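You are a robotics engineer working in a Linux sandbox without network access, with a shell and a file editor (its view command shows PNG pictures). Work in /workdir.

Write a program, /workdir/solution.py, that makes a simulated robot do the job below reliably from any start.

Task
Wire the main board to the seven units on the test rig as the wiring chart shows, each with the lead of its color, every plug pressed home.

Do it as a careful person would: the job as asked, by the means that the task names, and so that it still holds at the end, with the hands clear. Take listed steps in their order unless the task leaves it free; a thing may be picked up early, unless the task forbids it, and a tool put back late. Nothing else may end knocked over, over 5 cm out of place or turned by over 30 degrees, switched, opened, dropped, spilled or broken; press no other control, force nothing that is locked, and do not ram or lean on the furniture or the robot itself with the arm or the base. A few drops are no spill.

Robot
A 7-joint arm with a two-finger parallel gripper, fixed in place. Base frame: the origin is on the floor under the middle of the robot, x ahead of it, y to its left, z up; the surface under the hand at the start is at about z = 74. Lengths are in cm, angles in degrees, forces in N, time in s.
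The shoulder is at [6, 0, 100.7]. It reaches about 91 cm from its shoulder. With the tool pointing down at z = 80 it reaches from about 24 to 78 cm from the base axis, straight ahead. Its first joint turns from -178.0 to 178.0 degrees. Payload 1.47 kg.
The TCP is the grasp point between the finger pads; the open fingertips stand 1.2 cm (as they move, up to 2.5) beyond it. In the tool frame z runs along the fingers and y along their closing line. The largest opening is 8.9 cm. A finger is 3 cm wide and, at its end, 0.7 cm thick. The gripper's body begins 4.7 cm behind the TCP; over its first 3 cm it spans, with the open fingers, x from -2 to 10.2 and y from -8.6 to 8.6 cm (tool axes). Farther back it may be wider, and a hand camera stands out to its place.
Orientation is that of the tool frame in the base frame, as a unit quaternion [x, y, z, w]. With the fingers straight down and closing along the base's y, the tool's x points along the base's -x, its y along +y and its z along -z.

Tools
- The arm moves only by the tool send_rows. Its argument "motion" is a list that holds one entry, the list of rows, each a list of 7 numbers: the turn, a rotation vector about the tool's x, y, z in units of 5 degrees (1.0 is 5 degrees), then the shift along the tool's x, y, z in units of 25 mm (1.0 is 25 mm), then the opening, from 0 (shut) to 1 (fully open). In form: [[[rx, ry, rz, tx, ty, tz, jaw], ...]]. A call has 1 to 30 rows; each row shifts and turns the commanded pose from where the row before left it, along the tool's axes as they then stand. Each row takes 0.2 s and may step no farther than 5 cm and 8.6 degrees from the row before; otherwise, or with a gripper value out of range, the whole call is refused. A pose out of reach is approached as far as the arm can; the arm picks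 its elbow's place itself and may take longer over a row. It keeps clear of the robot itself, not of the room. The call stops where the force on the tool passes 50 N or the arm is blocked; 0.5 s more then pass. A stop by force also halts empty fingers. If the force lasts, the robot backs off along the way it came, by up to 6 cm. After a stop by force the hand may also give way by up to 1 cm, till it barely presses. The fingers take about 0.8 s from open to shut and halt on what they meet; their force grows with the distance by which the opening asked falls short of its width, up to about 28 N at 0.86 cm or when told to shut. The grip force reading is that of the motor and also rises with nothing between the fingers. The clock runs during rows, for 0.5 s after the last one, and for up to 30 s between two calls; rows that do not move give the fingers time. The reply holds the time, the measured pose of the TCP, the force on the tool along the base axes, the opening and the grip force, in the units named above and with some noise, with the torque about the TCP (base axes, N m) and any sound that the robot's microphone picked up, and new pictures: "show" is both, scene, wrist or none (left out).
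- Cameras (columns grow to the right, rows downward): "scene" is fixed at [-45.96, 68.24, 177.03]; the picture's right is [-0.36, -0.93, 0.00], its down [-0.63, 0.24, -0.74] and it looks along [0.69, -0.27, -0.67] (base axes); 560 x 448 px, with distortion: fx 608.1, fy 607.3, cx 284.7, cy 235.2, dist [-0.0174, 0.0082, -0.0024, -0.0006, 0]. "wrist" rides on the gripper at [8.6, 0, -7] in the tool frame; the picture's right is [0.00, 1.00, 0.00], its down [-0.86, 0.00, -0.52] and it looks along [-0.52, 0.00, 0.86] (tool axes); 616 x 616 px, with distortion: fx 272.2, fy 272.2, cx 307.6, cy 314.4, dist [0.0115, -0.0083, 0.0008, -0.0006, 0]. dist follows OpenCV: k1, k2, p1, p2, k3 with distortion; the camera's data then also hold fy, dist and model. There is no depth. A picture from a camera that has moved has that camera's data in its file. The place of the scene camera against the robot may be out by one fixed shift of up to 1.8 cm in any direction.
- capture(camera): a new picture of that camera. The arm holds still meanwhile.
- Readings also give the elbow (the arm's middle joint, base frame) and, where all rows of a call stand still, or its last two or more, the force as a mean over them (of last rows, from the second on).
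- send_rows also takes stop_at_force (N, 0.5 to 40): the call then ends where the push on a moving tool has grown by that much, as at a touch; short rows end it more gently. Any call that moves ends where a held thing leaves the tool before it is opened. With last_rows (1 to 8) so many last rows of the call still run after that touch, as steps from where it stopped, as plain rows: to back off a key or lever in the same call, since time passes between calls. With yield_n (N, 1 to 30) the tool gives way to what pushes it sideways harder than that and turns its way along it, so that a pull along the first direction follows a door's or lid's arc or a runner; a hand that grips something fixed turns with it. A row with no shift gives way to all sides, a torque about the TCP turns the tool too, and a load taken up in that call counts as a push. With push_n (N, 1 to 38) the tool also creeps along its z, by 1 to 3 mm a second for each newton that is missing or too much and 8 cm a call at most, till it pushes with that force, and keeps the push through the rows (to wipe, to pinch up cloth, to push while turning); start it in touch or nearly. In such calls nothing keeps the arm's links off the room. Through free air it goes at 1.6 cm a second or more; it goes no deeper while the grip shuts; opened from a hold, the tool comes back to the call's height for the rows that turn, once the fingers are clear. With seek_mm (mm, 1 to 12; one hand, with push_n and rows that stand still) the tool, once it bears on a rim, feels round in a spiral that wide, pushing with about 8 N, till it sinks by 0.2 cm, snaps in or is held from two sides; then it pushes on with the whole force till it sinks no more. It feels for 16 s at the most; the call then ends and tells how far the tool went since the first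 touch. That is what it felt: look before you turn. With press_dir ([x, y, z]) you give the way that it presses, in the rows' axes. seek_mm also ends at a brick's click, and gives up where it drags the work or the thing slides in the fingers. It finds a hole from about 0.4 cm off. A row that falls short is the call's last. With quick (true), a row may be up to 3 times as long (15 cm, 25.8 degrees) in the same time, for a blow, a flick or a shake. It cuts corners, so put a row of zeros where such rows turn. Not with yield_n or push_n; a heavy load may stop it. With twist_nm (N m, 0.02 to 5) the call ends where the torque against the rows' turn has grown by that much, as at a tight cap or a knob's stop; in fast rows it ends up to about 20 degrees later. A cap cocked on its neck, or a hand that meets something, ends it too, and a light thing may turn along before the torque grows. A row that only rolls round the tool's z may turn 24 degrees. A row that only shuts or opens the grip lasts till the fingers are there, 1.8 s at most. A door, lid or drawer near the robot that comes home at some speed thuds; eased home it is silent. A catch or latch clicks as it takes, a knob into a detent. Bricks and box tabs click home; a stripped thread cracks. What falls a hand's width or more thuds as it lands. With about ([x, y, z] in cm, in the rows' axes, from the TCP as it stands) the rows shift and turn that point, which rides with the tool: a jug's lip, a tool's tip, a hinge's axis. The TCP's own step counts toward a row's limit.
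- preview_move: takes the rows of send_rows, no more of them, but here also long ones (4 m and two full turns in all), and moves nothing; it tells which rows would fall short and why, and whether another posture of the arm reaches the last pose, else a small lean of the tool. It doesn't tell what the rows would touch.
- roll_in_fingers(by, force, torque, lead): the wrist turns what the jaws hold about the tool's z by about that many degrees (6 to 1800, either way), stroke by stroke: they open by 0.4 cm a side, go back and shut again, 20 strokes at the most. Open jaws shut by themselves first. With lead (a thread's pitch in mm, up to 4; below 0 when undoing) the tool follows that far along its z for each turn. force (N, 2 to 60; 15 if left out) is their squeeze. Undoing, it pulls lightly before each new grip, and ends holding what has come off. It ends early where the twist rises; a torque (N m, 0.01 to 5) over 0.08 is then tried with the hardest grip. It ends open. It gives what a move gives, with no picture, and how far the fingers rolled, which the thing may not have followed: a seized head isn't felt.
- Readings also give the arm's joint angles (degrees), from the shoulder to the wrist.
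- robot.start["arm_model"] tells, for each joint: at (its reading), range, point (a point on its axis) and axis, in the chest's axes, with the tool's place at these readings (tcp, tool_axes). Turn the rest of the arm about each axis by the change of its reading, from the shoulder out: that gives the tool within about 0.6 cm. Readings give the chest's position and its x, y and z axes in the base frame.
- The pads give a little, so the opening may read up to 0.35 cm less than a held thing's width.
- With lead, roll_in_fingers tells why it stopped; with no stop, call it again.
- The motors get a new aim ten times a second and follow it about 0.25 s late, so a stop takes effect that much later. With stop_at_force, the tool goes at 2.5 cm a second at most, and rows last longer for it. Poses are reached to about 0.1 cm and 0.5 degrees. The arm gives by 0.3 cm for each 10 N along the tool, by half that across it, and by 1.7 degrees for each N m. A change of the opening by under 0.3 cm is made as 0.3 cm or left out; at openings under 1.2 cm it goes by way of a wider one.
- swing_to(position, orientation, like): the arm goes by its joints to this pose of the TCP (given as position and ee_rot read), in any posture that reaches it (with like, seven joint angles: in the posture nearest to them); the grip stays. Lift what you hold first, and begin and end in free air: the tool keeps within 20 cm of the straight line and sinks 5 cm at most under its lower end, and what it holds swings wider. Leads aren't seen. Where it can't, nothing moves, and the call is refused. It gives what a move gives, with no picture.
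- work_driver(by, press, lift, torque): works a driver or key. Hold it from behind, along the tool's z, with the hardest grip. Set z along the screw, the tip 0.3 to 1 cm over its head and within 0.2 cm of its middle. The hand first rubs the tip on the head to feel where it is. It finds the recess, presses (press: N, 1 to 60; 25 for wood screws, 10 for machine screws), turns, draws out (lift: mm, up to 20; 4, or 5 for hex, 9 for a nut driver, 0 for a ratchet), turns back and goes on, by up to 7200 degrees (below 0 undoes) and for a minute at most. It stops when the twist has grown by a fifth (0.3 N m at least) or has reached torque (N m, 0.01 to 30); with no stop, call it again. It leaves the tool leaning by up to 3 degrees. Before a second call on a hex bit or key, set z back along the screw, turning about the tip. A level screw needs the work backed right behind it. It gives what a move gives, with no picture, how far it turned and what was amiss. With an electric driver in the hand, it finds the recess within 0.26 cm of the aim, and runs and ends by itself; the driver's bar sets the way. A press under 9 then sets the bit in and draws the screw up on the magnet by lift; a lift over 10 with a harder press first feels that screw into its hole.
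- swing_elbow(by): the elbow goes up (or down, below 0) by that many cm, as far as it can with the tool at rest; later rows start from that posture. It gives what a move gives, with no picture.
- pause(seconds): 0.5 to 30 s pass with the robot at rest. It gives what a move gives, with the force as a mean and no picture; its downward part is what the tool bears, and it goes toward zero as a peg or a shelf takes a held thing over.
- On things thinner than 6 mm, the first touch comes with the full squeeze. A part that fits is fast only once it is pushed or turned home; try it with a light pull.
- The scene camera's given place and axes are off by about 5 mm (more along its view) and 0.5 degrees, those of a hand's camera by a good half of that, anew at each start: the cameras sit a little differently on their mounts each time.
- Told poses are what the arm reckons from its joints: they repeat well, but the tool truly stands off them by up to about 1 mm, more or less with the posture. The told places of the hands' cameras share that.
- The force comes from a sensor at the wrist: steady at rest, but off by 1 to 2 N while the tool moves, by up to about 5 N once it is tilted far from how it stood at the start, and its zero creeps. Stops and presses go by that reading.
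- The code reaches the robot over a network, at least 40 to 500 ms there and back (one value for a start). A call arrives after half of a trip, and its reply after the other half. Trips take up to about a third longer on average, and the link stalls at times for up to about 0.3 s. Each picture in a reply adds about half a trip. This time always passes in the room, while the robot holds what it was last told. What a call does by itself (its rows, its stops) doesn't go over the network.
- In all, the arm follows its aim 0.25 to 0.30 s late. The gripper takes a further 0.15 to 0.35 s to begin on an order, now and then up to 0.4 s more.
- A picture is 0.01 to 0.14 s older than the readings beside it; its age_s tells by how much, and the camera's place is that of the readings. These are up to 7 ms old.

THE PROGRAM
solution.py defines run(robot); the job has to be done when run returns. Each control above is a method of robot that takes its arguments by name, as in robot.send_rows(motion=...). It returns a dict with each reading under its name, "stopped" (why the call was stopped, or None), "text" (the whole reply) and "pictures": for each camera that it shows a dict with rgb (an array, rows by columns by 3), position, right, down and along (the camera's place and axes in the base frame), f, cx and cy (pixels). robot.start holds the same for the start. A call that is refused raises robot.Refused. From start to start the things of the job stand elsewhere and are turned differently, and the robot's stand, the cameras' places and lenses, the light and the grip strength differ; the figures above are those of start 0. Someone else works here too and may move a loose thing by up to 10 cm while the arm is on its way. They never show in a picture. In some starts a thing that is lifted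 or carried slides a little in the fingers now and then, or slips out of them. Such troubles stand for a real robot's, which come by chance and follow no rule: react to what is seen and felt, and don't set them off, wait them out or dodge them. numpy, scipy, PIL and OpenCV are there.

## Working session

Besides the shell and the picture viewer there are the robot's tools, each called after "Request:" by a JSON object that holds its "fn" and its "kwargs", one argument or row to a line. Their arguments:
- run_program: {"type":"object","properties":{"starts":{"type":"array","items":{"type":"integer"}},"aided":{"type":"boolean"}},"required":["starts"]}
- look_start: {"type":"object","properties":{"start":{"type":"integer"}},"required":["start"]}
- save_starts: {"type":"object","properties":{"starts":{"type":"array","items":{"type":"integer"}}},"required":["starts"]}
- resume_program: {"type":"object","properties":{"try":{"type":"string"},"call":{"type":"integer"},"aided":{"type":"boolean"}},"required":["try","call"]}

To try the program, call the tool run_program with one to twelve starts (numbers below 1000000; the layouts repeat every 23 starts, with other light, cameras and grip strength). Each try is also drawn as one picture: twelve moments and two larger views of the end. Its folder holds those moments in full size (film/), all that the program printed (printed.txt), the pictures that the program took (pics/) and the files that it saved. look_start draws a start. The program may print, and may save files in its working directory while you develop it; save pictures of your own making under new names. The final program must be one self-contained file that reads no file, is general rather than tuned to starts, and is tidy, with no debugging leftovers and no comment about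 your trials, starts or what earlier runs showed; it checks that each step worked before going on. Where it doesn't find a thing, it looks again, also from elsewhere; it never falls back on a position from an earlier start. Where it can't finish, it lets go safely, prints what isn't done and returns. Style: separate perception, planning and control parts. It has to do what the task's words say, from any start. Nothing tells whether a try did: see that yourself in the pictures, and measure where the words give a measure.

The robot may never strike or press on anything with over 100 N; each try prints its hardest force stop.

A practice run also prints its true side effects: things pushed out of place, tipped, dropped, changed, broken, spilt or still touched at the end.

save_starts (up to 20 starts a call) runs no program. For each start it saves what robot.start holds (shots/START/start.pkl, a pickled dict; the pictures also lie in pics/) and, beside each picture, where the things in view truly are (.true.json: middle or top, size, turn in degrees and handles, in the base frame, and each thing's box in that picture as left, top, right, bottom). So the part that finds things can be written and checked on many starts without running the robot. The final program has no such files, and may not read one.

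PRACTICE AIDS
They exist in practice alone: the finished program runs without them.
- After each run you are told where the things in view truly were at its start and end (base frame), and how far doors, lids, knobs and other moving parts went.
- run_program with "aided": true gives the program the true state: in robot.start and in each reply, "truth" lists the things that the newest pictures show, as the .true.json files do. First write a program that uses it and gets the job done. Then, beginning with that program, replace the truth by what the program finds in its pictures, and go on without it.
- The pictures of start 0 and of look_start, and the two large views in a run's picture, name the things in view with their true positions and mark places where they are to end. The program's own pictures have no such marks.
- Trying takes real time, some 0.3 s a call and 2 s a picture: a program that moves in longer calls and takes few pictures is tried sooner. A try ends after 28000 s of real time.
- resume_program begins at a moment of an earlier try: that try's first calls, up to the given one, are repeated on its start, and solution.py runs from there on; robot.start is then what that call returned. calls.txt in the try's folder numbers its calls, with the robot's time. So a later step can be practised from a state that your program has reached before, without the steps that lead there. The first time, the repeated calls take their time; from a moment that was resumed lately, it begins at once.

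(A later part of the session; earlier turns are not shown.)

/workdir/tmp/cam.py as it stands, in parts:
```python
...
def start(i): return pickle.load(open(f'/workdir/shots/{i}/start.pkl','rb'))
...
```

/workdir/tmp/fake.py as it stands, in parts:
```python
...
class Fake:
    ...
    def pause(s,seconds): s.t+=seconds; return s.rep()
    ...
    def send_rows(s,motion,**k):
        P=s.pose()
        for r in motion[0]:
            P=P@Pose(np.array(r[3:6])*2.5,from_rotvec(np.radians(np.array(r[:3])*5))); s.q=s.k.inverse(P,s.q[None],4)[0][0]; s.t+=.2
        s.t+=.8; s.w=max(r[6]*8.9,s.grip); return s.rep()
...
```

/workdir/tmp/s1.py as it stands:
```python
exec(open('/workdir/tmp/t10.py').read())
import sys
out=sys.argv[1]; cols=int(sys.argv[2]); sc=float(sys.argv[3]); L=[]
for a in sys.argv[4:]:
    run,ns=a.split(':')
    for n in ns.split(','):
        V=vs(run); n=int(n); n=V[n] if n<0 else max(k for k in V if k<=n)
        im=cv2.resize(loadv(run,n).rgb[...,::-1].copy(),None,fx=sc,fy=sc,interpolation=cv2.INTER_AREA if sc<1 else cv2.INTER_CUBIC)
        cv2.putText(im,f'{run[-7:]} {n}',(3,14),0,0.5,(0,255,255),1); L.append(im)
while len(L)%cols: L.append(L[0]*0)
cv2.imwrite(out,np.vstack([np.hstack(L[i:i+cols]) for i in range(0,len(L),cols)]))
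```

View /workdir/tmp/a.png

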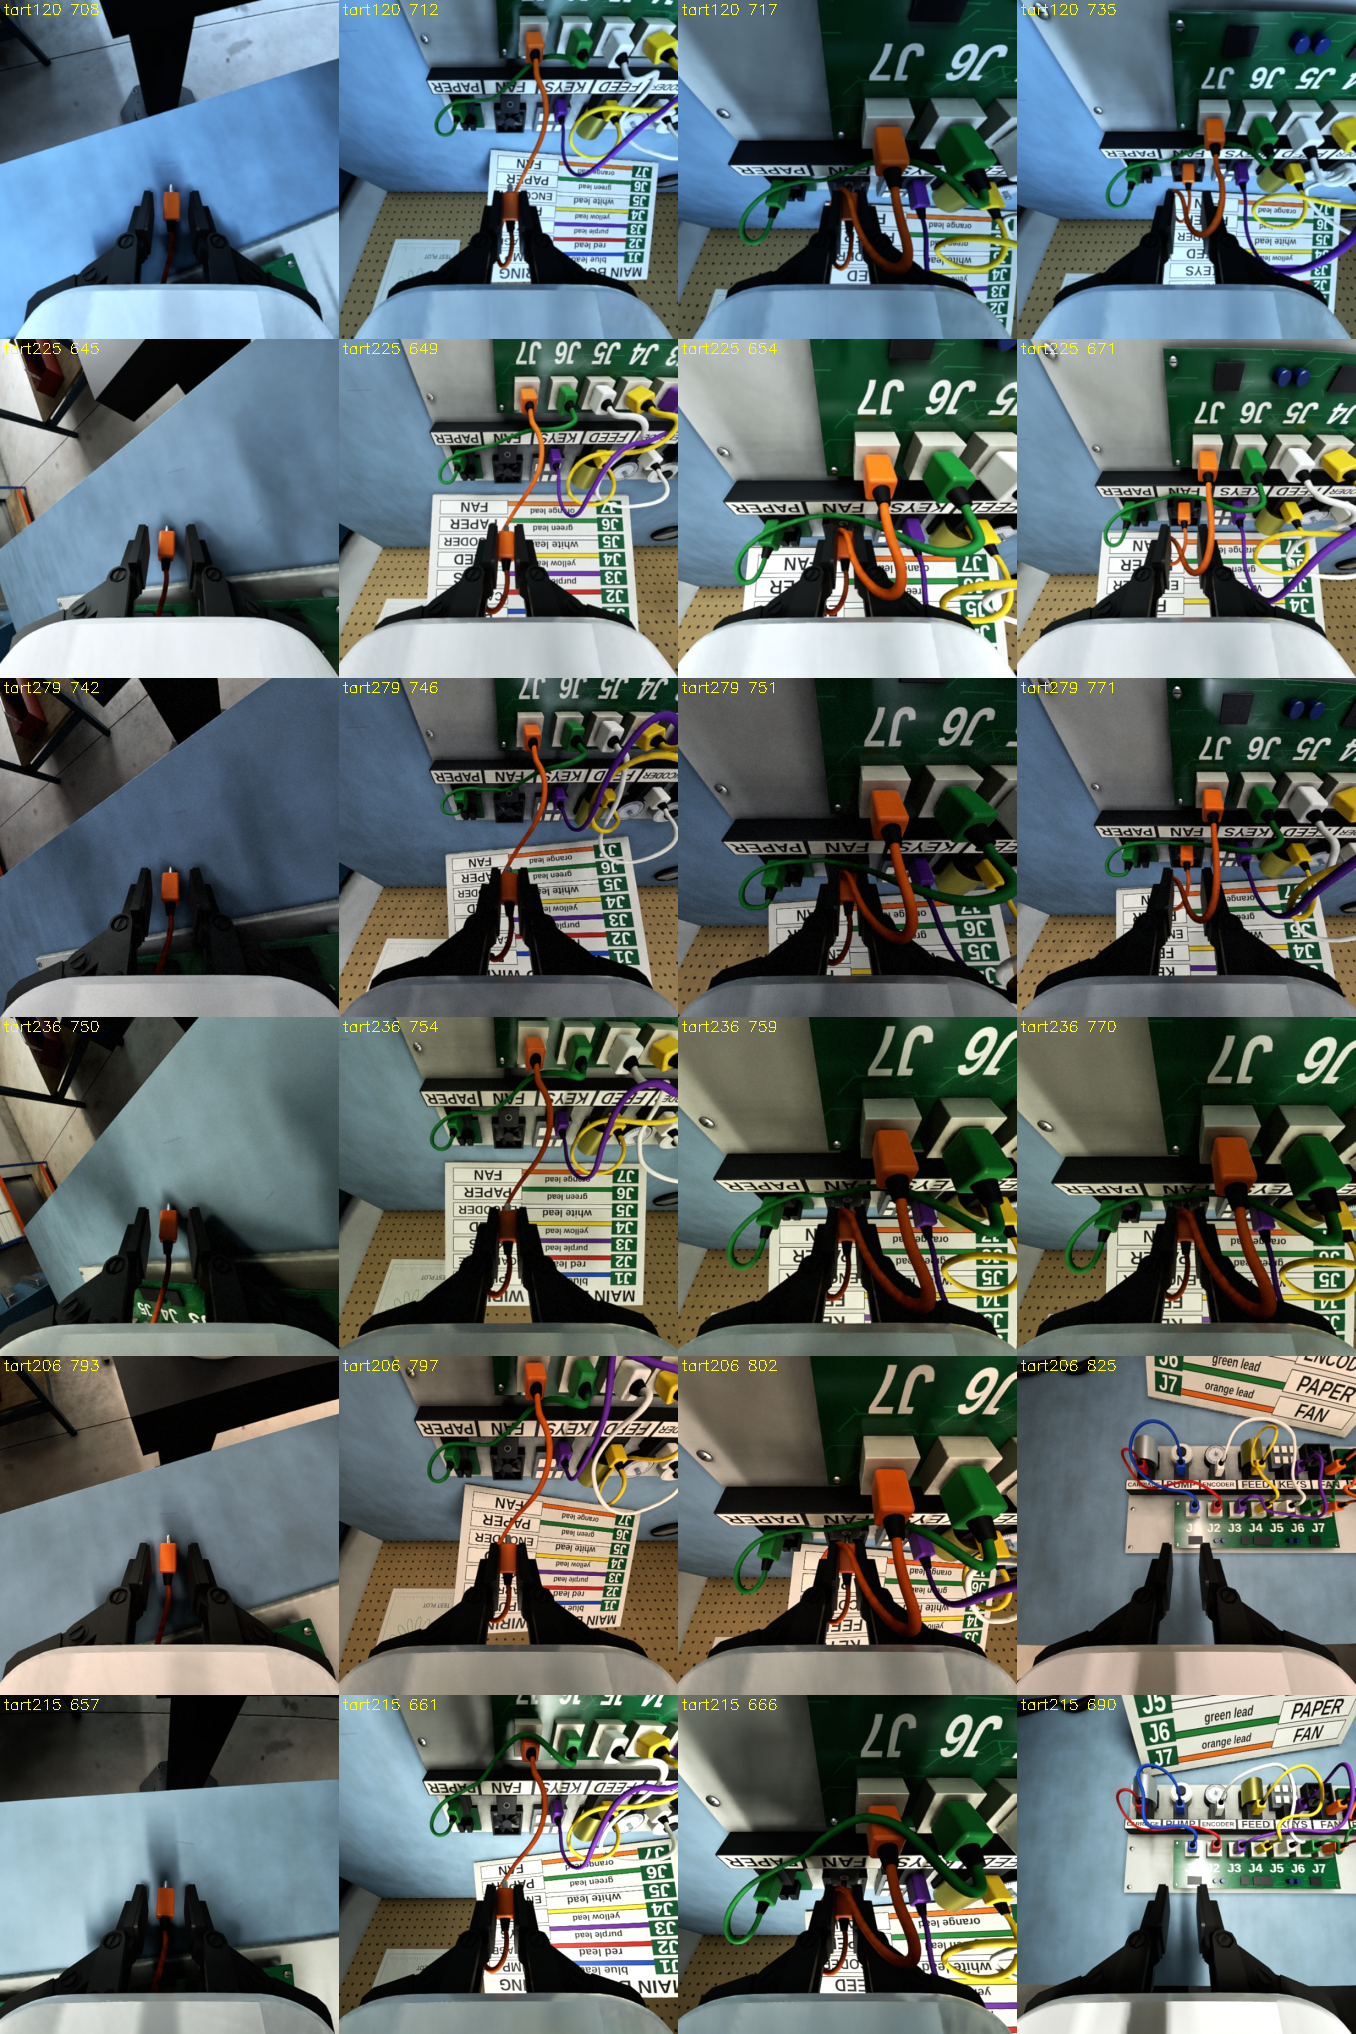

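```bash
cd /workdir; ls tmp | tr '\n' ' '; echo; sed -n 724,738p runs/040_start120/calls.txt | cut -c1-200; echo; sed -n 660,672p runs/040_start225/calls.txt | cut -c1-200; head -3 runs/040_start225/log.txt | cut -c1-250;  head -3 runs/040_start120/log.txt | cut -c1-250; grep -l "resume" tmp/*.py
```

```text
a.png a.txt args.txt b.png base_a.txt base_b.txt cal.pkl cam.py chk0.pkl chk1.pkl cols.pkl dev.py dev2.py e1.py e2.py e3.py e4.py e5.py e6.py e7.py e8.py e9.py ed1.py ev.py exp1.py exp2.py f0.txt f1.txt f2.txt fake.py kin.py ld.py lg.sh lib0.py m.png m0.png m1.png mont.py new_a.txt new_c.txt o.png o1 o2 p.py p33.py p34.py prof.py proud.pkl s1.py s2.py sub.py t1.py t10.py t100.py t101.py t102.py t103.py t104.py t105.py t106.py t107.py t108.py t10old.py t11.py t12.py t120.py t121.py t122.py t123.py t124.py t125.py t126.py t127.py t13.py t130.py t131.py t132.py t133.py t134.py t135.py t136.py t137.py t138.py t139.py t14.py t140.py t141.py t142.py t143.py t144.py t145.py t146.py t147.py t148.py t149.py t15.py t150.py t16.py t2.py t20.py t21.py t22.py t23.py t24.py t25.py t3.py t30.py t31.py t32.py t33.py t34.py t35.py t36.py t37.py t38.py t4.py t40.py t41.py t42.py t43.py t44.py t45.py t46.py t47.py t48.py t49.py t5.py t50.py t6.py t60.py t61.py t62.py t63.py t64.py t65.py t7.py t70.py t71.py t72.py t8.py t80.py t81.py t82.py t83.py t9.py t90.py t91.py t92.py t93.py t94.py t95.py t96.py t97.py t98.py t99.py w0.png white.pkl x_body.py x_common.py x_green.py x_push.py x_with.py 
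724 1420.0 s send_rows
725 1421.7 s send_rows
726 1423.4 s send_rows
727 1425.2 s send_rows
728 1426.9 s send_rows
729 1428.6 s send_rows
730 1430.0 s pause
731 1430.3 s capture
732 1431.9 s send_rows
733 1433.6 s send_rows
734 1435.4 s send_rows
735 1437.2 s send_rows
736 1438.9 s send_rows
737 1440.6 s send_rows
738 1442.3 s send_rows

660 1078.3 s pause
661 1078.4 s capture
662 1083.6 s send_rows
663 1086.1 s send_rows
664 1087.0 s send_rows
665 1088.0 s pause
666 1088.1 s capture
667 1089.2 s send_rows
668 1090.7 s send_rows
669 1092.1 s send_rows
670 1093.5 s send_rows
671 1095.0 s send_rows
672 1096.4 s send_rows
[27 40s] calibrate [(12, 0.26), (8, 0.12), (12, 0.17), (9, 0.28)] edge 0.32 0.25 agree 4
[27 40s] rig [ 44.7  -14.04  74.01] -90.0 mount [ 0.18  0.38 -0.15] [0.   0.3  0.08] dq [ 0.   -0.02 -0.01 -0.05  0.01 -0.07 -0.03] grip None b1 r0 p4f y3 w2f g6f o5 
[32 48s] scan (36, 6) red:(32,-12)(33,17c) purple:(34,24)(36,-4)b0.1 yellow:(26,12)
[21 41s] calibrate [(13, 0.33), (8, 0.36), (11, 0.29), (9, 0.18)] edge 0.40 0.13 agree 4
[21 41s] rig [ 54.66 -18.98  73.97] -90.0 mount [-0.17 -0.2  -0.57] [ 0.02 -0.17  0.1 ] dq [ 0.   -0.04  0.01  0.03  0.09  0.04  0.07] grip None b1 r0 p4f y3 w2f g6f o5 
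[24 52s] scan (36, 6) red:(33,15)(24,-12)b0.9 purple:(40,-17c)(39,12c)b1.9 yellow:(26,20)(30,-8)
```

```bash
cd /workdir; python tmp/s1.py tmp/a.png 3 1.0 040_start225:654,671,675,679,683,691; cat tmp/t10.py; sed -n 1,60p src/c_kin.py
```

```text
exec(open('/workdir/tmp/ld.py').read())
W=[('blue',0,0,1),('red',0,1,0),('purple',1,2,4),('yellow',0,3,3),('white',1,4,2),('green',1,5,6),('orange',0,6,5)]
LEADS={c:Lead(c,FLAT_BODY if f else ROUND_BODY,j,7+u) for c,f,j,u in W}
def overlay(view,lead,pose,h=2.9,size=240):
    c=view.project(pose.p); s=view.scale(pose.p)*h; k=size/(2*s)
    M=np.array([[k,0,size/2-k*c[0]],[0,k,size/2-k*c[1]]]); im=cv2.warpAffine(view.rgb,M,(size,size),flags=cv2.INTER_CUBIC)
    C=np.array(list(itertools.product((-1,1),repeat=3))); P=view.project(pose.out(C*lead.body))@M[:,:2].T+M[:,2]
    for i,j in itertools.combinations(range(8),2):
        if abs(C[i]-C[j]).sum()==2: cv2.line(im,tuple(P[i].round().astype(int).tolist()),tuple(P[j].round().astype(int).tolist()),(0,255,255),1)
    P=view.project(pose.out([[0,0,1.2],[0,0,2.2]]))@M[:,:2].T+M[:,2]; cv2.line(im,*[tuple(p.round().astype(int).tolist()) for p in P],(255,0,255),1)
    return im
def ypr(R):
    z=R[:,2]; y=heading(z); p=-np.degrees(np.arcsin(z[2])); r=heading((plug_axes(y,p).T@R)[:,0]); return np.array([y,p,r]).round(1)
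_G={}
def gains_of(run):
    if run not in _G:
        _G[run]=1.0; V=vs(run); w=loadv(run,V[5]); views=[loadv(run,V[i],w.mount) for i in (0,2,3)]
        _G[run]=colour_gains(views,w.rig)
    return _G[run]
def loadv(run,n,mount=None):
    d=pickle.load(open(f'/workdir/runs/{run}/v{n:03d}.pkl','rb')); p=d['pic']; p['rgb']=cv2.imdecode(p['rgb'],1)
    m=mount or (Pose(*d['mount']) if d['mount'] else STILL); base=Pose(*d['tool']) if 'stance' in d else View(p).camera
    v=View(p,base@m,d['rig'] and Pose(*d['rig']),gains_of(run)); v.truth=d['truth'] or []; v.tool=Pose(*d['tool']); v.mount=m; v.d=d; return v
def vs(run): return sorted(int(f.split('/v')[-1][:-4]) for f in glob.glob(f'/workdir/runs/{run}/v*.pkl'))
def layer_ov(view,lead,pose,size=240):
    import copy; v=copy.copy(view); L=view.layers(lead.colour); v.rgb=(np.dstack([L[...,0],L[...,0],np.maximum(L[...,0],L[...,1])])*255).astype(np.uint8); return overlay(v,lead,pose,size=size)

# ---------------------------------------------------------------- planning: the arm

# Spheres that cover wrist, gripper body and camera, in the tool frame: x, y, z, radius.
HAND = np.array([[0, 0, -25, 4.2], [0, 0, -20, 4.0], [0, 0, -15, 4.0], [0, 2.3, -10.5, 3.2], [0, -2.3, -10.5, 3.2],
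                 [0, 3.4, -6.3, 2.2], [0, -3.4, -6.3, 2.2], [0, 0, -6.5, 2.2], [9.0, 0, -7.8, 2.2], [6.0, 0, -10.0, 1.2]])
# Spheres that cover one finger; y counts outward from its pad.
FINGER = np.array([[x, 0.35, z, 0.35] for x in np.linspace(-1.2, 1.2, 7) for z in np.linspace(2.15, 0.15, 6)] +
                  [[x, y, z, r] for x in (-0.8, 0.8) for y, z, r in ((0.7, -0.8, 0.7), (1.0, -2.2, 0.9), (2.0, -3.8, 1.3))])
FINGER_REACH, FINGER_WIDTH = 2.45, 3.0
SHOULDER = np.array([6.0, 0.0, 100.7])
MAST = np.array([-8.0, 21.5])       # where a post rises from the robot's stand

Stance = namedtuple("Stance", "q tool")     # the joint angles and the tool's pose, as the arm tells them


class Kinematics:
    """The arm's model; every method works on a batch of postures (degrees)."""

    def __init__(self, start):
        model = start["arm_model"]
        chest = Pose(np.array(start["chest position"], float), np.array(start["chest axes"], float).T)
        self.zero = np.array(model["at"], float)
        self.low, self.high = np.array(model["range"], float).T
        self.points = chest.out(model["point"])
        self.axes = unit(np.array(model["axis"], float) @ chest.R.T)
        self.cross = np.array([np.cross(np.eye(3), axis) for axis in self.axes])
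        self.tool = Pose(chest.out(model["tcp"]),
                         from_rotvec(rotvec(chest.R @ np.array(model["tool_axes"], float).T)))

    def forward(self, q):
        """Tool positions and rotations, and each joint's point and axis."""
        count = len(q)
        angles = np.radians(q - self.zero)[:, :, None, None]
        joints = np.eye(3) + np.sin(angles) * self.cross + (1 - np.cos(angles)) * (self.cross @ self.cross)
        R, shift = np.tile(np.eye(3), (count, 1, 1)), np.zeros((count, 3))
        points, directions = np.empty((count, 7, 3)), np.empty((count, 7, 3))
        for i in range(7):
            points[:, i], directions[:, i] = R @ self.points[i] + shift, R @ self.axes[i]
            R = R @ joints[:, i]
            shift = points[:, i] - R @ self.points[i]
        return R @ self.tool.p + shift, R @ self.tool.R, points, directions

    def true_pose(self, stance, offsets):
        """Where the tool is in a stance if the joints truly stand so many degrees beyond their readings."""
        told, true = map(Pose, *self.forward(np.array([stance.q, stance.q + offsets]))[:2])
        return true @ told.inverse() @ stance.tool

    def inverse(self, pose, q, rounds):
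        """Least joint motion from q to the pose, as the arm itself resolves it; also the miss in cm."""
        for remaining in range(rounds, -1, -1):
            p, R, points, directions = self.forward(q)
            error = np.hstack([(pose.p - p) / 30, rotvec(pose.R @ R.transpose(0, 2, 1))])
            if not remaining:
                return q, 30 * np.linalg.norm(error, axis=1)
            Jt = np.concatenate([np.cross(directions, p[:, None] - points) / 30, directions], axis=2)
            step = (Jt @ np.linalg.solve(Jt.transpose(0, 2, 1) @ Jt + 1e-3 * np.eye(6), error[..., None]))[..., 0]
            step *= np.minimum(1, 0.4 / (np.abs(step).max(axis=1, keepdims=True) + 1e-9))
            q = np.clip(q + np.degrees(step), self.low, self.high)
```

View /workdir/tmp/a.png

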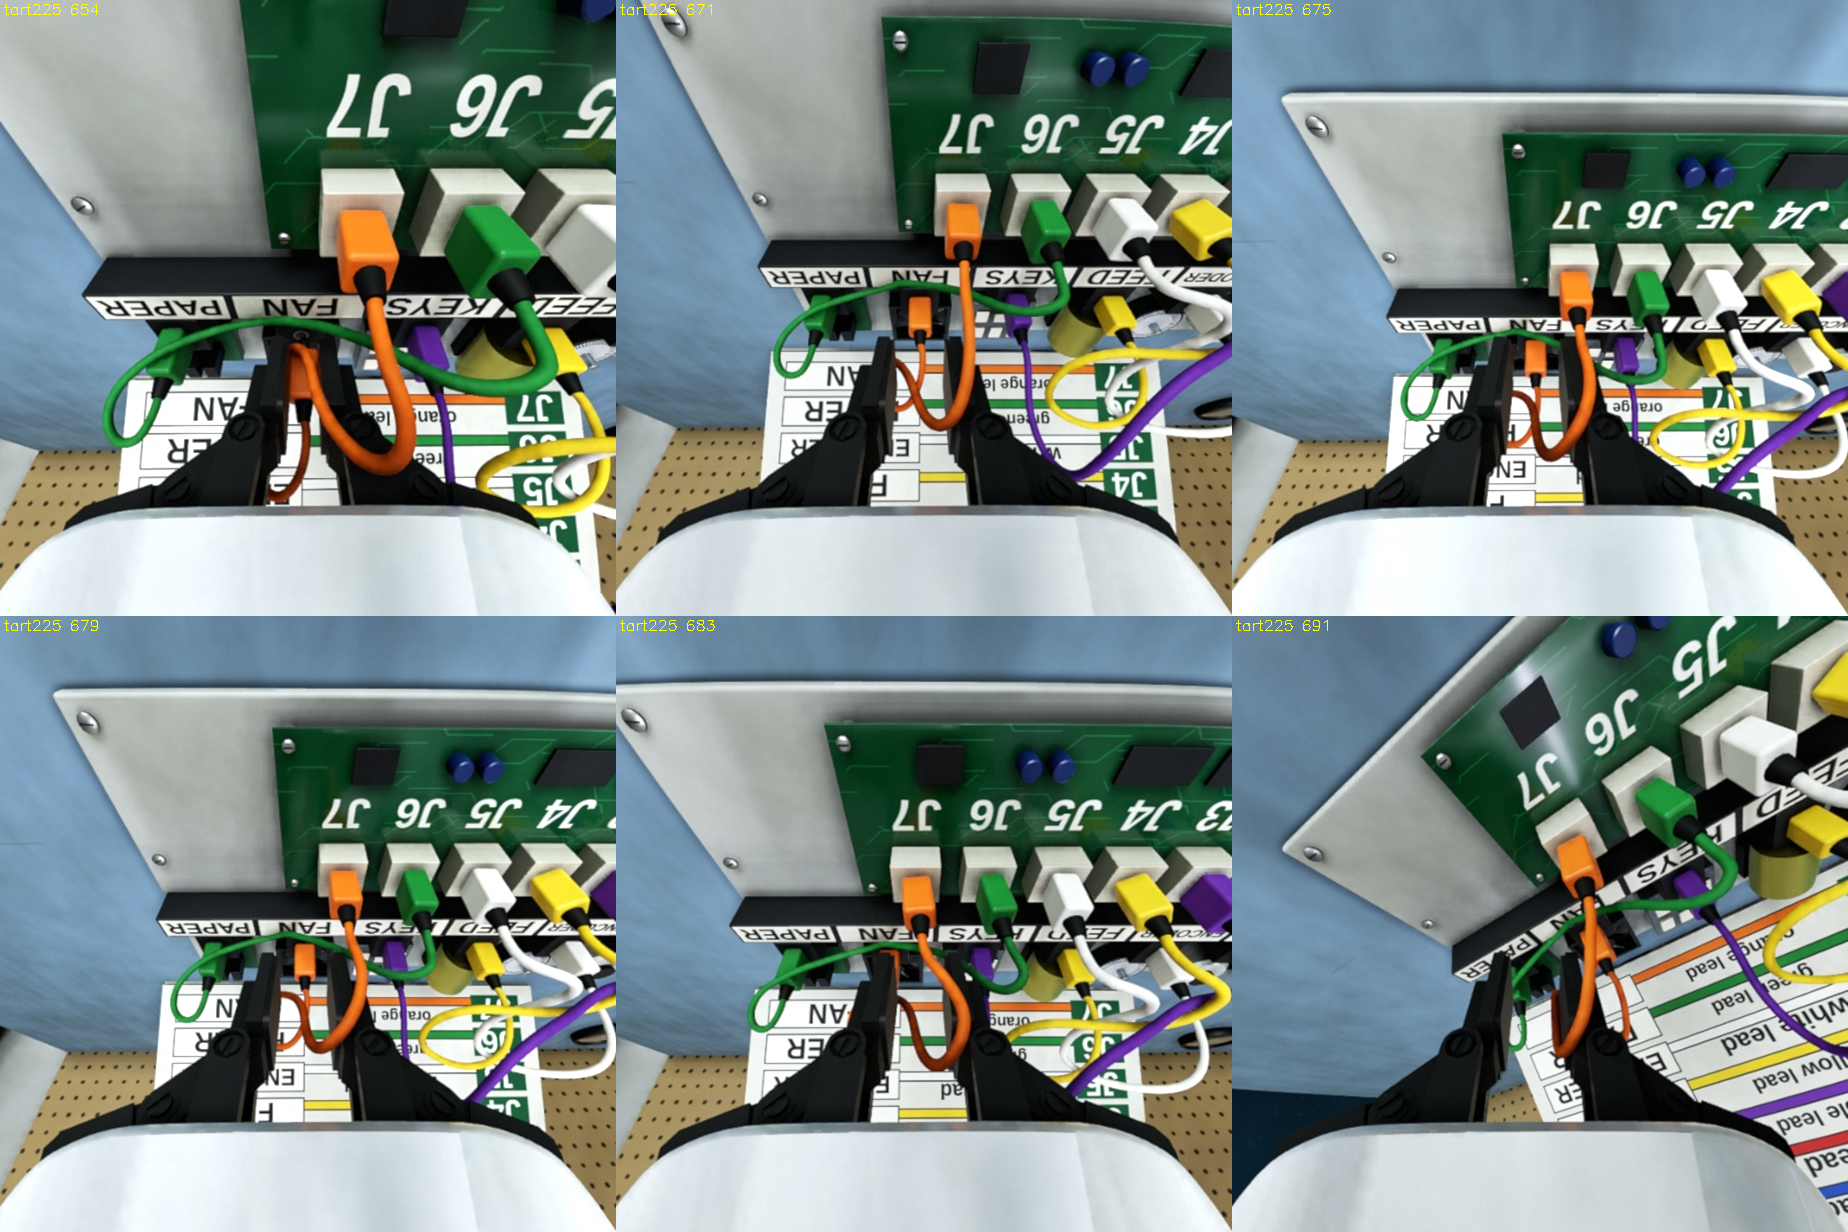

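```bash
cd /workdir; for s in 120 225; do echo == $s; grep -A22 -m1 "pop, thud" runs/040_start$s/log.txt | cut -c1-220; done; echo; sed -n '/connect_other_end orange/,$p' runs/040_start279/log.txt | cut -c1-200; python tmp/s1.py tmp/a.png 4 0.75 040_start225:695,699,703,707,711,715,719,723 040_start120:735,743,751,759,767,775,783,787
```

```text
== 120
[789 1634s]   >  heard pop, thud F [-0.3, 0.3, 1.1] w 2.21
[808 1667s] check blJ 0.6 blU 0.8 reJ 0.8 reU 0.7 puJ 0.8 puU 0.5 yeJ 0.8 yeU 0.3 whJ 0.5 whU 0.3 grJ 0.7 grU 0.7 orJ -3.2 orU 0.8 | out [6]
[808 1667s] == press_again green
[820 1707s]   clasp moved [-0.1  -0.08 -0.01] [0.1 0.  0.2] [0.8, -2.1, 2.9]
[820 1707s]   took seated green 5 lean 50 w 1.2 open 2.7 tipx -0.80 side 270 width 1.2
[831 1726s]    press 0.18/6 0.13/9 0.10/12 0.07/17 0.05/21 -0.01/23 -0.13/25 -0.20/27 -0.21/31
[838 1744s] == connect_other_end orange
[848 1769s]   swing [-54.  36.  23.  96. -87. -75. -26.] off 183.0 None
[862 1794s]   inspect orange NONE [ -1. -13.   1.]
[879 1823s]   inspect orange [23.9  6.5  0.9] [ 65.   6. 177.] h 0.0 
[879 1823s]   no grip
[887 1840s]   grasped lean 20 w 1.4 open 2.3 tipx -0.00 width 1.56 N 23.8 
[887 1840s] == lay_down orange
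[890 1848s]   carried side -69 w 1.51 
[893 1855s] == connect_other_end orange
[900 1865s]   inspect orange [17.6 -7.6  1.4] [-53.  29.  21.] h 0.0 
[908 1881s]   grasped lean 63 w 1.4 open 3.0 tipx -0.77 width 1.4 N 24.2 
[911 1888s]   carried side -90 w 1.4 
[929 1922s]    press 1.02/2 0.85/3 0.73/6 0.69/8 0.54/10 0.43/14 0.05/11snap 0.04/15 0.04/19 0.02/24
[929 1922s]   HOME off [-0.04 -0.02 -0.06]
[953 1966s] check blJ 0.7 blU 0.8 reJ 0.8 reU 0.8 puJ 0.8 puU 0.5 yeJ 0.8 yeU 0.3 whJ 0.5 whU 0.3 grJ 0.7 grU 0.6 orJ 0.9 orU 0.6 | out []
[953 1966s] end [0, 1, 2, 3, 4, 5, 6, 7, 8, 9, 10, 11, 12, 13] sounds snapsnapsnapsnapsnapsnapsnapsnapsnapsnapsnapsnapsnapsnappop, thudsnap cpu 98
== 225
[725 1253s]   >  heard pop, thud F [0.2, -0.9, 0.3] w 2.2
[746 1281s] check blJ 0.8 blU 0.5 reJ 0.8 reU 0.8 puJ 0.8 puU 0.5 yeJ 0.8 yeU 0.5 whJ 0.4 whU 0.4 grJ 0.8 grU 0.7 orJ -3.2 orU 0.6 | out [6]
[746 1281s] == press_again green
[756 1302s]   clasp moved [ 0.02  0.04 -0.01] [ 0.  -0.   0.1] [0.2, -1.6, 0.8]
[756 1302s]   took seated green 5 lean 50 w 1.2 open 2.7 tipx -0.73 side 270 width 1.19
[765 1316s]    press 0.19/7 0.17/12 0.13/17 -0.05/19 -0.31/19 -0.36/24 -0.36/31
[772 1330s] == connect_other_end orange
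[789 1352s]   swing [ -83.    1.    7.  125. -146.  -81.  120.] off 15.0 None
[795 1358s]   inspect orange NONE [ -1. -13.   1.]
[810 1381s]   inspect orange [16.2 -0.9  1.9] [-3. 26.  0.] h 0.8 
[821 1408s]   grasped lean 60 w 1.4 open 3.0 tipx -0.82 width 1.4 N 26.0 
[824 1414s]   carried side -90 w 1.4 
[841 1442s]    press 0.99/1 0.84/3 0.73/6 0.60/7 0.51/11 0.42/15 0.03/11snap 0.03/16 0.01/23
[841 1442s]   HOME off [-0.07 -0.04 -0.06]
[865 1476s] check blJ 0.8 blU 0.5 reJ 0.8 reU 0.8 puJ 0.8 puU 0.6 yeJ 0.8 yeU 0.5 whJ 0.4 whU 0.4 grJ 0.8 grU 0.6 orJ 0.8 orU 0.4 | out []
[865 1476s] end [0, 1, 2, 3, 4, 5, 6, 7, 8, 9, 10, 11, 12, 13] sounds snapsnapsnapsnapsnapsnapsnapsnapsnapsnapsnapsnapsnapsnappop, thudsnap cpu 110

[726 1280s] == connect_other_end orange
[733 1292s]   inspect orange [ -4.2 -11.2   1.5] [-93.  37. 119.] h 0.0 
[743 1307s]   grasped lean 67 w 1.4 open 3.0 tipx -0.87 width 1.41 N 28.2 
[746 1313s]   carried side -90 w 1.41 
[766 1344s]    press 1.00/1 0.97/4 0.87/7 0.80/8 0.73/12 0.49/13 0.44/13 0.38/15 0.04/14snap 0.03/17 -0.00/19 -0.00/22
[766 1344s]   HOME off [ 0.04 -0.09 -0.03]
[769 1349s]   HOOK [12.8  3.5 11.6] [ 2.71 -0.01 -7.36] [-0.  -0.3 -3. ]
[773 1355s]   HOOK [12.8  0.4 10.3] [ 0.36  0.02 -0.16] [ 0.2  1.2 -1.8]
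[777 1359s]   HOOK [12.8  0.8 11.8] [ 2.68  0.02 -7.2 ] [ 0.   1.  -3.2]
[784 1373s] == press_again green
[796 1395s]   clasp moved [-0.02  0.05 -0.02] [ 0.3  0.2 -0.1] [-0.1, -0.5, -0.8]
[796 1395s]   took seated green 5 lean 50 w 1.2 open 2.7 tipx -0.68 side 270 width 1.22
[807 1411s]    press 0.23/4 0.22/10 0.14/14 0.07/17 0.04/20 -0.15/21 -0.37/22 -0.38/27 -0.39/33
[814 1425s] == press_again orange
[824 1442s]   clasp moved [-0.01  0.02 -0.02] [-0.  -0.  -0.1] [0.0, -0.4, -1.1]
[824 1442s]   took seated orange 6 lean 50 w 1.4 open 2.7 tipx -0.47 side 270 width 1.41
[834 1457s]    press 0.20/6 0.13/9 0.13/14 0.10/18 0.07/21 0.04/23 0.00/29 -0.02/32
[855 1490s] check blJ 0.9 blU 0.7 reJ 0.9 reU 0.9 puJ 0.7 puU 0.8 yeJ 0.8 yeU 0.4 whJ 0.4 whU 0.6 grJ 0.7 grU 0.7 orJ 0.9 orU 0.4 | out []
[855 1490s] end [0, 1, 2, 3, 4, 5, 6, 7, 8, 9, 10, 11, 12, 13] sounds snapsnapsnapsnapsnapsnapsnapsnapsnapsnapsnapsnapsnapsnap cpu 84
```

View /workdir/tmp/a.png

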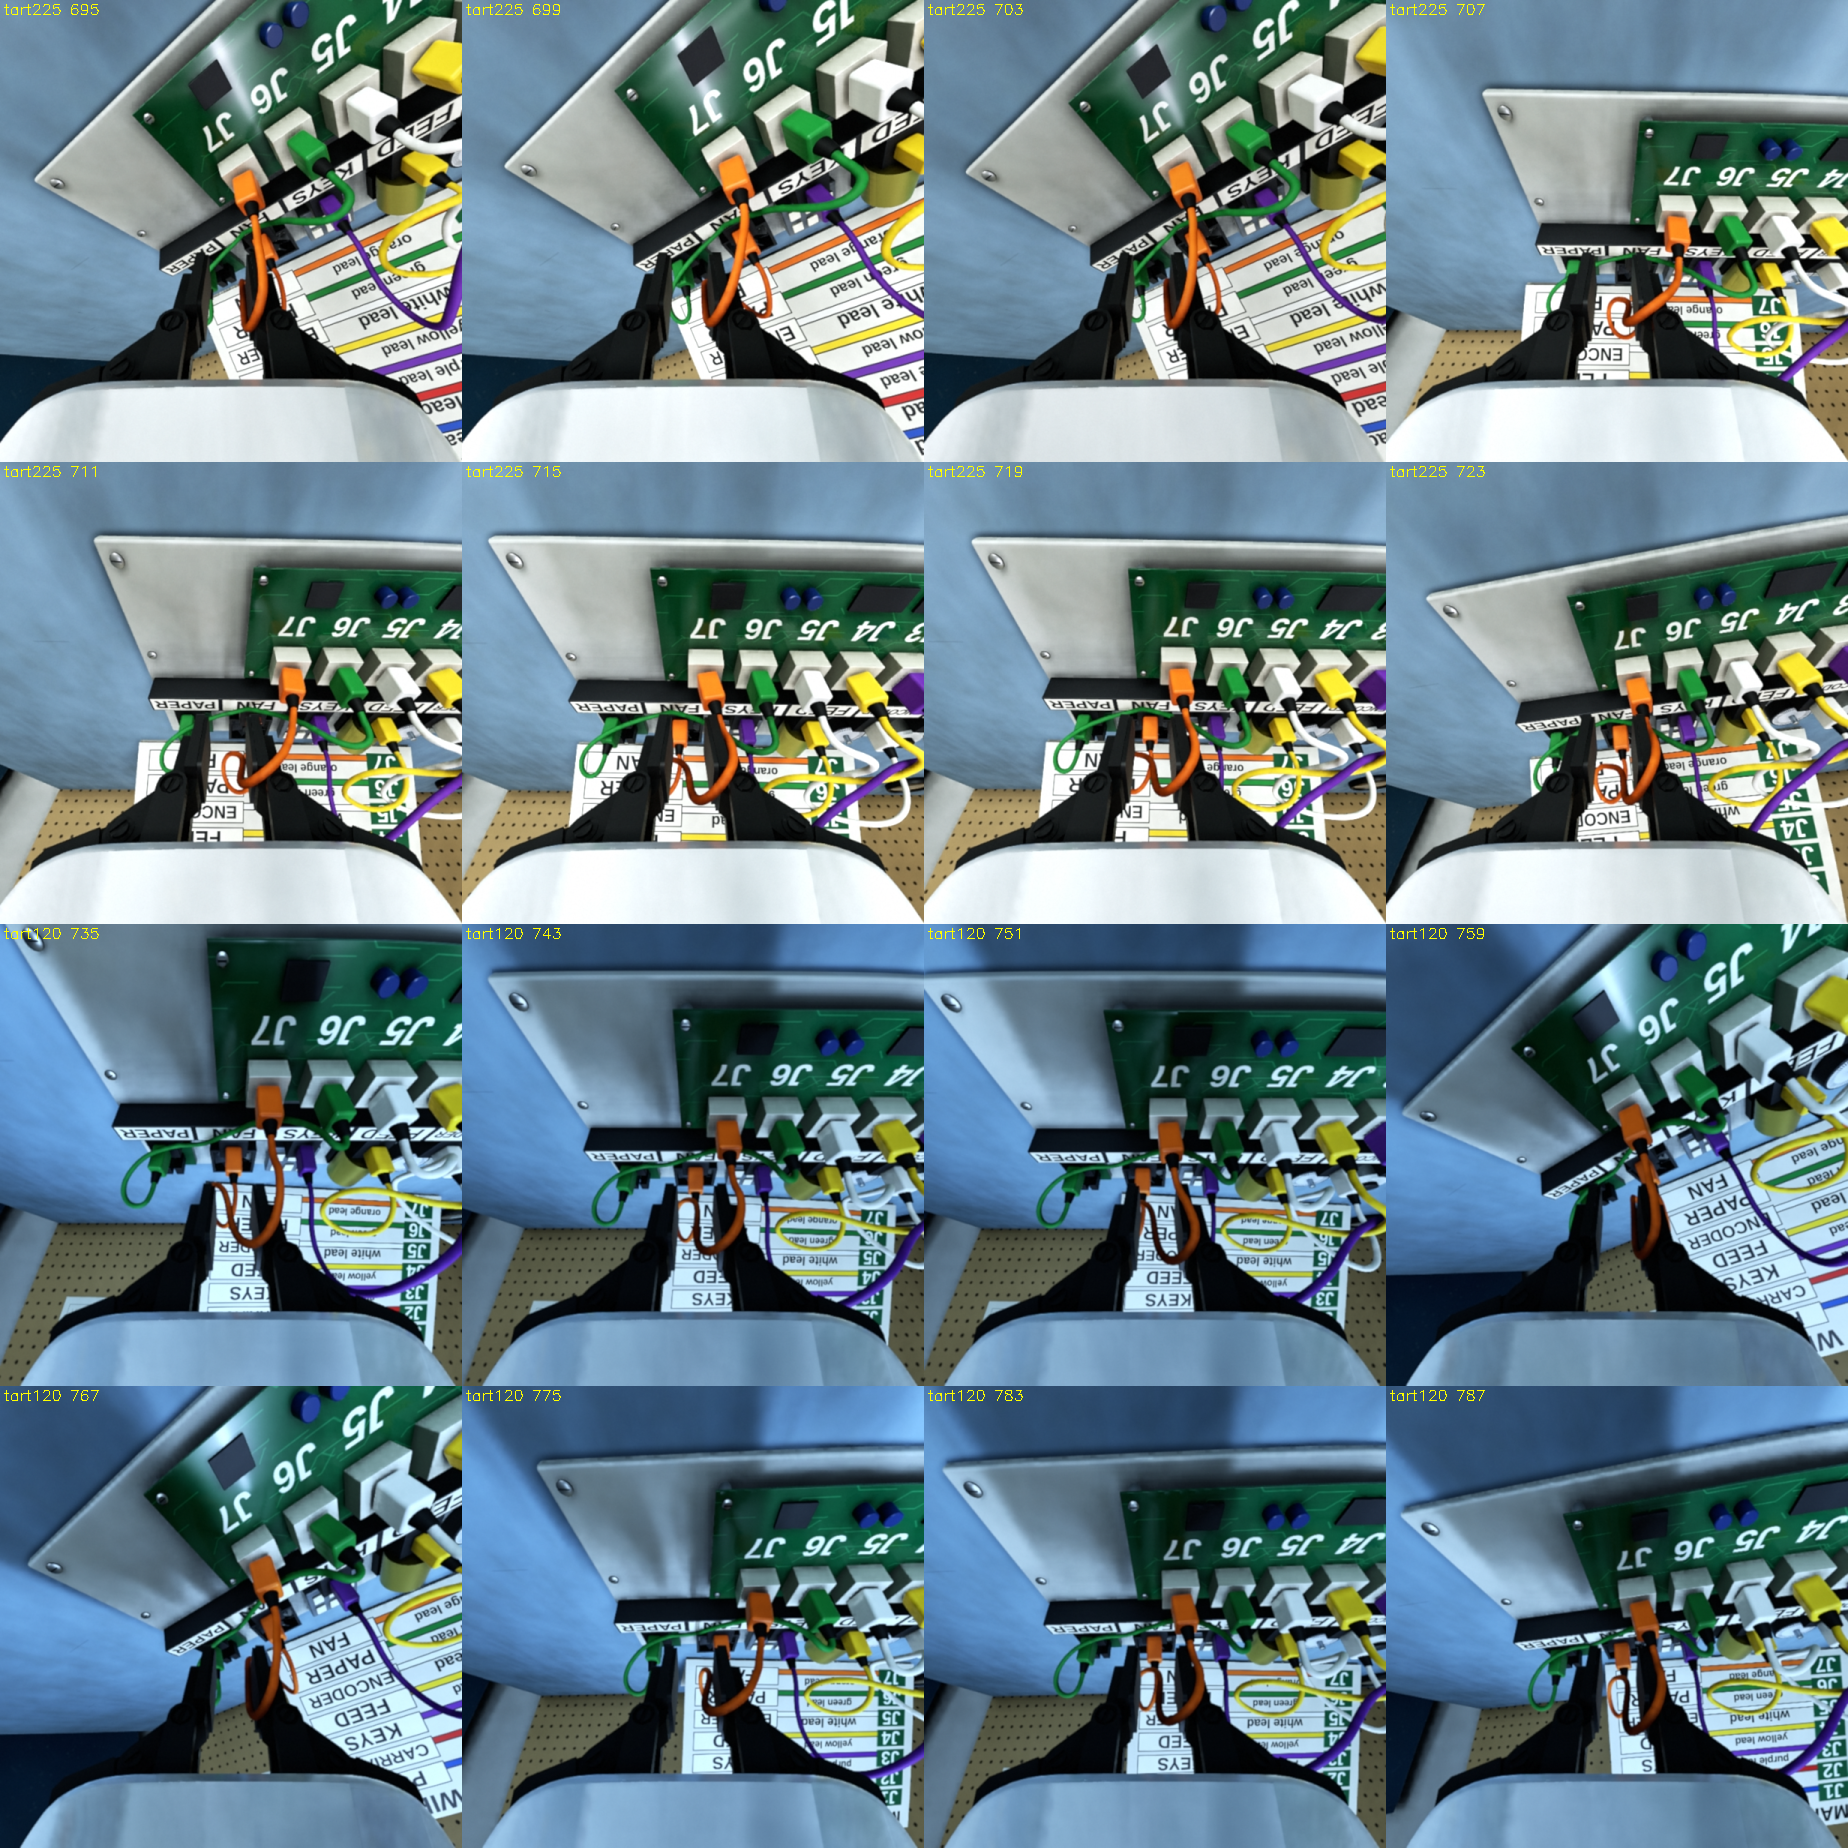

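```bash
cd /workdir; awk '$2>1178 && $2<1203' runs/040_start225/calls.txt; echo; awk '$2>1545 && $2<1565' runs/040_start120/calls.txt; cat tmp/x_common.py; cat tmp/x_push.py | head -40
```

```text
720 1179.0 s send_rows
721 1180.5 s send_rows
722 1182.0 s send_rows
723 1183.5 s send_rows
724 1189.3 s send_rows
725 1190.5 s send_rows
726 1192.7 s send_rows
727 1193.8 s pause
728 1193.9 s capture
729 1195.0 s send_rows
730 1198.6 s send_rows
731 1199.7 s pause
732 1199.8 s capture
733 1200.7 s send_rows
734 1202.2 s send_rows

790 1545.3 s send_rows
791 1547.1 s send_rows
792 1548.8 s send_rows
793 1550.8 s send_rows
794 1552.4 s send_rows
795 1554.8 s send_rows
796 1556.2 s pause
797 1556.6 s capture
798 1558.2 s send_rows
799 1562.0 s send_rows
800 1563.3 s pause
801 1563.7 s capture
import pickle,time
np.set_printoptions(precision=2,suppress=True,linewidth=200)
RIG=Pose(np.array([45.08,-14.28,74.0]),turn(UP,-90))
def mkroom(rig):
    room=Room(74.0)
    room.put('plate',rig,[-22.8,-7.2,0],[22.8,14.3,2.2]); room.put('sock',rig,[-22.3,-1.4,0],[22.3,14,4.2])
    room.put('chart',rig@Pose(np.array([0,15.5,0]),turn([1,0,0],-22)),[-20,0,0],[20,20,34])
    room.put('wall',rig,[-100,44,0],[100,60,80])
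    return room
def hold(alpha,half,c1a=0.8):
    R=turn([0,1,0],alpha-90)
    return Pose(np.array([-half+0.2,0,-2.4+c1a])+1.5*R[:,0]-2.45*R[:,2],R)
def tplugs(a,col):
    return [t for t in a.reply.get('truth',[]) if t['name']==col+' plug']
def rep(a,tag,col=None):
    s=''
    if col: s=[(RIG.into(t['centre']).round(1).tolist(),t['yaw'],t['tilt']) for t in tplugs(a,col)]
    print(tag,'t',a.reply['time'],'p',RIG.into(a.pose.p),'F',a.force,'w',a.width,'q',a.q.round(),(a.reply['stopped'] or '')[:200],s)
    if a.reply.get('pictures'):
        rep.n=getattr(rep,'n',0)+1; pickle.dump(a.reply,open(f'rep_{rep.n:03d}_{tag}.pkl','wb'))
def transit(a,pl,way):
    q,m=pl.best_start(a.q,way); sm=pl.swing_margin(a.q,q[None])
    print('plan',q.round(),m,'swing',sm)
    if sm[0]<0:
        a.move([Pose(np.r_[a.pose.p[:2]*40/np.linalg.norm(a.pose.p[:2]),105],a.pose.R)]); print(pl.swing_margin(a.q,q[None]))
    t=a.reply['time']; dq=np.abs(q-a.q).max(); a.swing(way[0],q); print('swung',a.q-q,a.reply['time']-t,dq,a.reply['stopped'])
def socket(u,v,z,lean): return Pose(RIG.out([u,v,z]),RIG.R@axes(-UP,level(lean)))


def setup(robot,colour):
    global a,COL
    np.set_printoptions(precision=2,suppress=True,linewidth=220)
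    a=Arm.__new__(Arm); a.robot=robot; a.opening=0; a.mount=None; a.note(robot.start); COL=colour
def tr(r): return [(t['centre'],t['yaw'],t['tilt']) for t in r['truth'] if t['name']==COL+' plug' and t['centre'][2]>77][0]
def shift(d,rows=3,**k): return a.send([np.r_[0,0,0,a.pose.R.T@d/2.5]]+[np.zeros(6)]*rows,**k)
def push(tool,side,limit=24,stop=None,verbose=False):
    """tool: seated pose; side: level unit vector to the camera"""
    across=np.cross(UP,side)
    a.move([tool.moved(UP*1.5)]); a.move([tool.moved(UP*1.15)])
    F0=np.array(a.send([np.zeros(6)]*3)['mean force']); F=np.zeros(3); p0=a.pose.p; cmd=np.zeros(3); T=[]; res='limit'
    for i in range(14):
        off=a.pose.p-tool.p; deep=off[2]<0.55
        d=0.02*(F@across)*across+(0.02*(F@side) if deep else -0.8*off@side)*side-0.25*UP; cmd+=d
        r=shift(d); F=np.array(r['mean force'])-F0; off=a.pose.p-tool.p
        T.append(f'{off[2]:.2f}/{F[2]:.0f}')
        if verbose: print(off,F.round(1),r.get('heard'))
        if r.get('heard'): res=r['heard']; break
        if stop and off[2]<stop: res='in'; break
        if F[2]>limit: break
    print('  ',res,' '.join(T),'lat',np.array([off@side,off@across]),np.array([F@side,F@across]).round(1))
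    d=a.pose.p-p0-cmd; shift(d)
    return res,F0
def pull(F0,most=30):
    T=[]; p0=a.pose.p; cmd=0
    for i in range(12):
        r=shift(0.25*UP,2); cmd+=0.25; F=np.array(r['mean force'])-F0; T.append(f"{(a.pose.p-p0)[2]:.2f}/{F[2]:.0f}{r.get('heard') or ''}")
        if (a.pose.p-p0)[2]>1.1 or F[2]<-most: break
    print('   pull',' '.join(T))
```

```bash
cd /workdir; cat > tmp/hk.py <<'E'
import numpy as np, cv2
from scipy.spatial.transform import Rotation
S={}
def rows(r,d,jaw,n,rot=(0,0,0),**k):
    row=[*(np.array(rot)/5/n),*(np.array(d)/2.5/n),jaw/8.9]
    rep=r.send_rows(motion=[[[float(x) for x in row]]*n],**k); S['rep']=rep
    print(d,jaw,rot,'->',np.round(np.array(rep['position'])-S['p0'],1),rep['ft_force'],rep['width'],'STOP' if rep['stopped'] else '',rep.get('heard') or '')
    return rep['stopped']
def pic(r):
    r.pause(seconds=0.5); S.setdefault('L',[]).append(r.capture(camera='wrist')['pictures']['wrist']['rgb'][130:520,130:490,::-1])
def run(r):
    S['p0']=np.array(r.start['position']); print(r.start['width'])
    variant(r)
    cv2.imwrite('m.png',np.hstack(S['L']))
E
cat tmp/hk.py > solution.py; cat >> solution.py <<'E'
def variant(r):
    pic(r)
    rows(r,(0,0,1.5),2.2,2)
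    rows(r,(0,0,0),3.6,3); pic(r)
    rows(r,(0,0,0),5.2,3); pic(r)
    rows(r,(0,0,-8),5.2,26,stop_at_force=3.5); pic(r)
E
```

```text
(no output)
```

Request:
{"fn": "resume_program", "kwargs": {
  "try": "040_start225",
  "call": 726
}}

```text
start 225: the program ran to its end; ended at 1208 s after 12 calls; force stops 0; side effects: none; picture: runs/041_start225/film.png
truly, at the start (base frame, cm): red lead middle [47.5, -47.1, 74.4]; red plug middle [33.2, -46.5, 74.7], turned -94.0 degrees; red plug middle [61.8, -47.1, 74.7], turned -87.0 degrees; blue lead middle [50.8, 21.9, 74.3]; blue plug middle [36.6, 23.6, 74.7], turned -100.0 degrees; blue plug middle [64.8, 18.7, 74.7], turned -100.0 degrees; white lead middle [52.4, 10.6, 74.3]; white plug middle [38.1, 11.8, 74.6], turned -95.0 degrees; white plug middle [66.6, 9.1, 74.6], turned -95.0 degrees; yellow lead middle [42.2, -38.2, 74.3]; yellow plug middle [28.0, -36.0, 74.7], turned -98.0 degrees; yellow plug middle [56.5, -39.5, 74.7], turned -91.0 degrees; purple lead middle [55.1, -49.0, 74.3]; purple plug middle [40.9, -50.4, 74.6], turned -88.0 degrees; purple plug middle [69.3, -48.0, 74.6], turned -87.0 degrees; orange lead middle [43.6, 19.7, 74.3]
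truly, at the end (base frame, cm): red lead middle [47.5, 1.9, 82.0]; red plug middle [51.6, 5.2, 78.6], turned 30.0 degrees; red plug middle [44.7, -6.8, 79.0], turned 0.0 degrees; blue lead middle [48.5, 0.8, 83.4]; blue plug middle [51.6, -1.2, 78.6], turned 1.0 degrees; blue plug middle [44.7, -3.2, 79.0], turned 0.0 degrees; white lead middle [49.8, -13.7, 83.8]; white plug middle [51.6, -7.6, 78.6], turned 180.0 degrees; white plug middle [44.6, -17.7, 79.1], turned 180.0 degrees; yellow lead middle [49.2, -16.3, 83.7]; yellow plug middle [51.5, -14.0, 78.6], turned -90.0 degrees; yellow plug middle [44.7, -14.0, 79.0], turned 122.0 degrees; purple lead middle [48.2, -17.3, 84.8]; purple plug middle [51.5, -20.4, 78.6], turned 1.0 degrees; purple plug middle [44.7, -10.4, 79.0], turned 0.0 degrees; orange lead middle [50.2, -27.0, 82.5]
2.2
(0, 0, 1.5) 2.2 (0, 0, 0) -> [ 0.5 -0.1 -1.3] [0.1, -0.9, 0.7] 2.2  
(0, 0, 0) 3.6 (0, 0, 0) -> [ 0.6 -0.  -1.3] [0.0, -0.8, 0.3] 3.6  
(0, 0, 0) 5.2 (0, 0, 0) -> [ 0.6 -0.  -1.3] [0.0, -1.0, 0.2] 5.21  
(0, 0, -8) 5.2 (0, 0, 0) -> [-2.3 -0.   6.1] [0.1, -0.5, 0.4] 5.21
```

View /workdir/runs/041_start225/m.png

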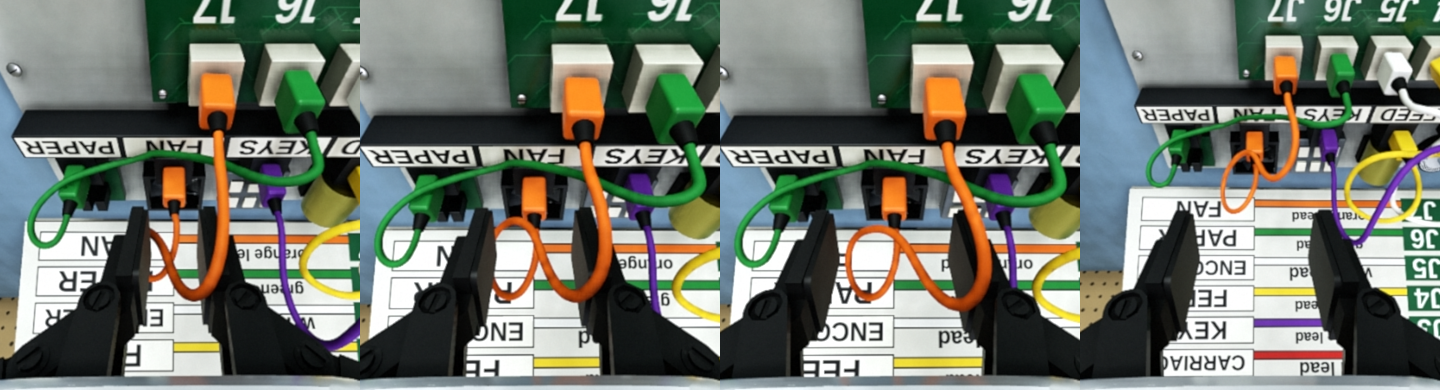

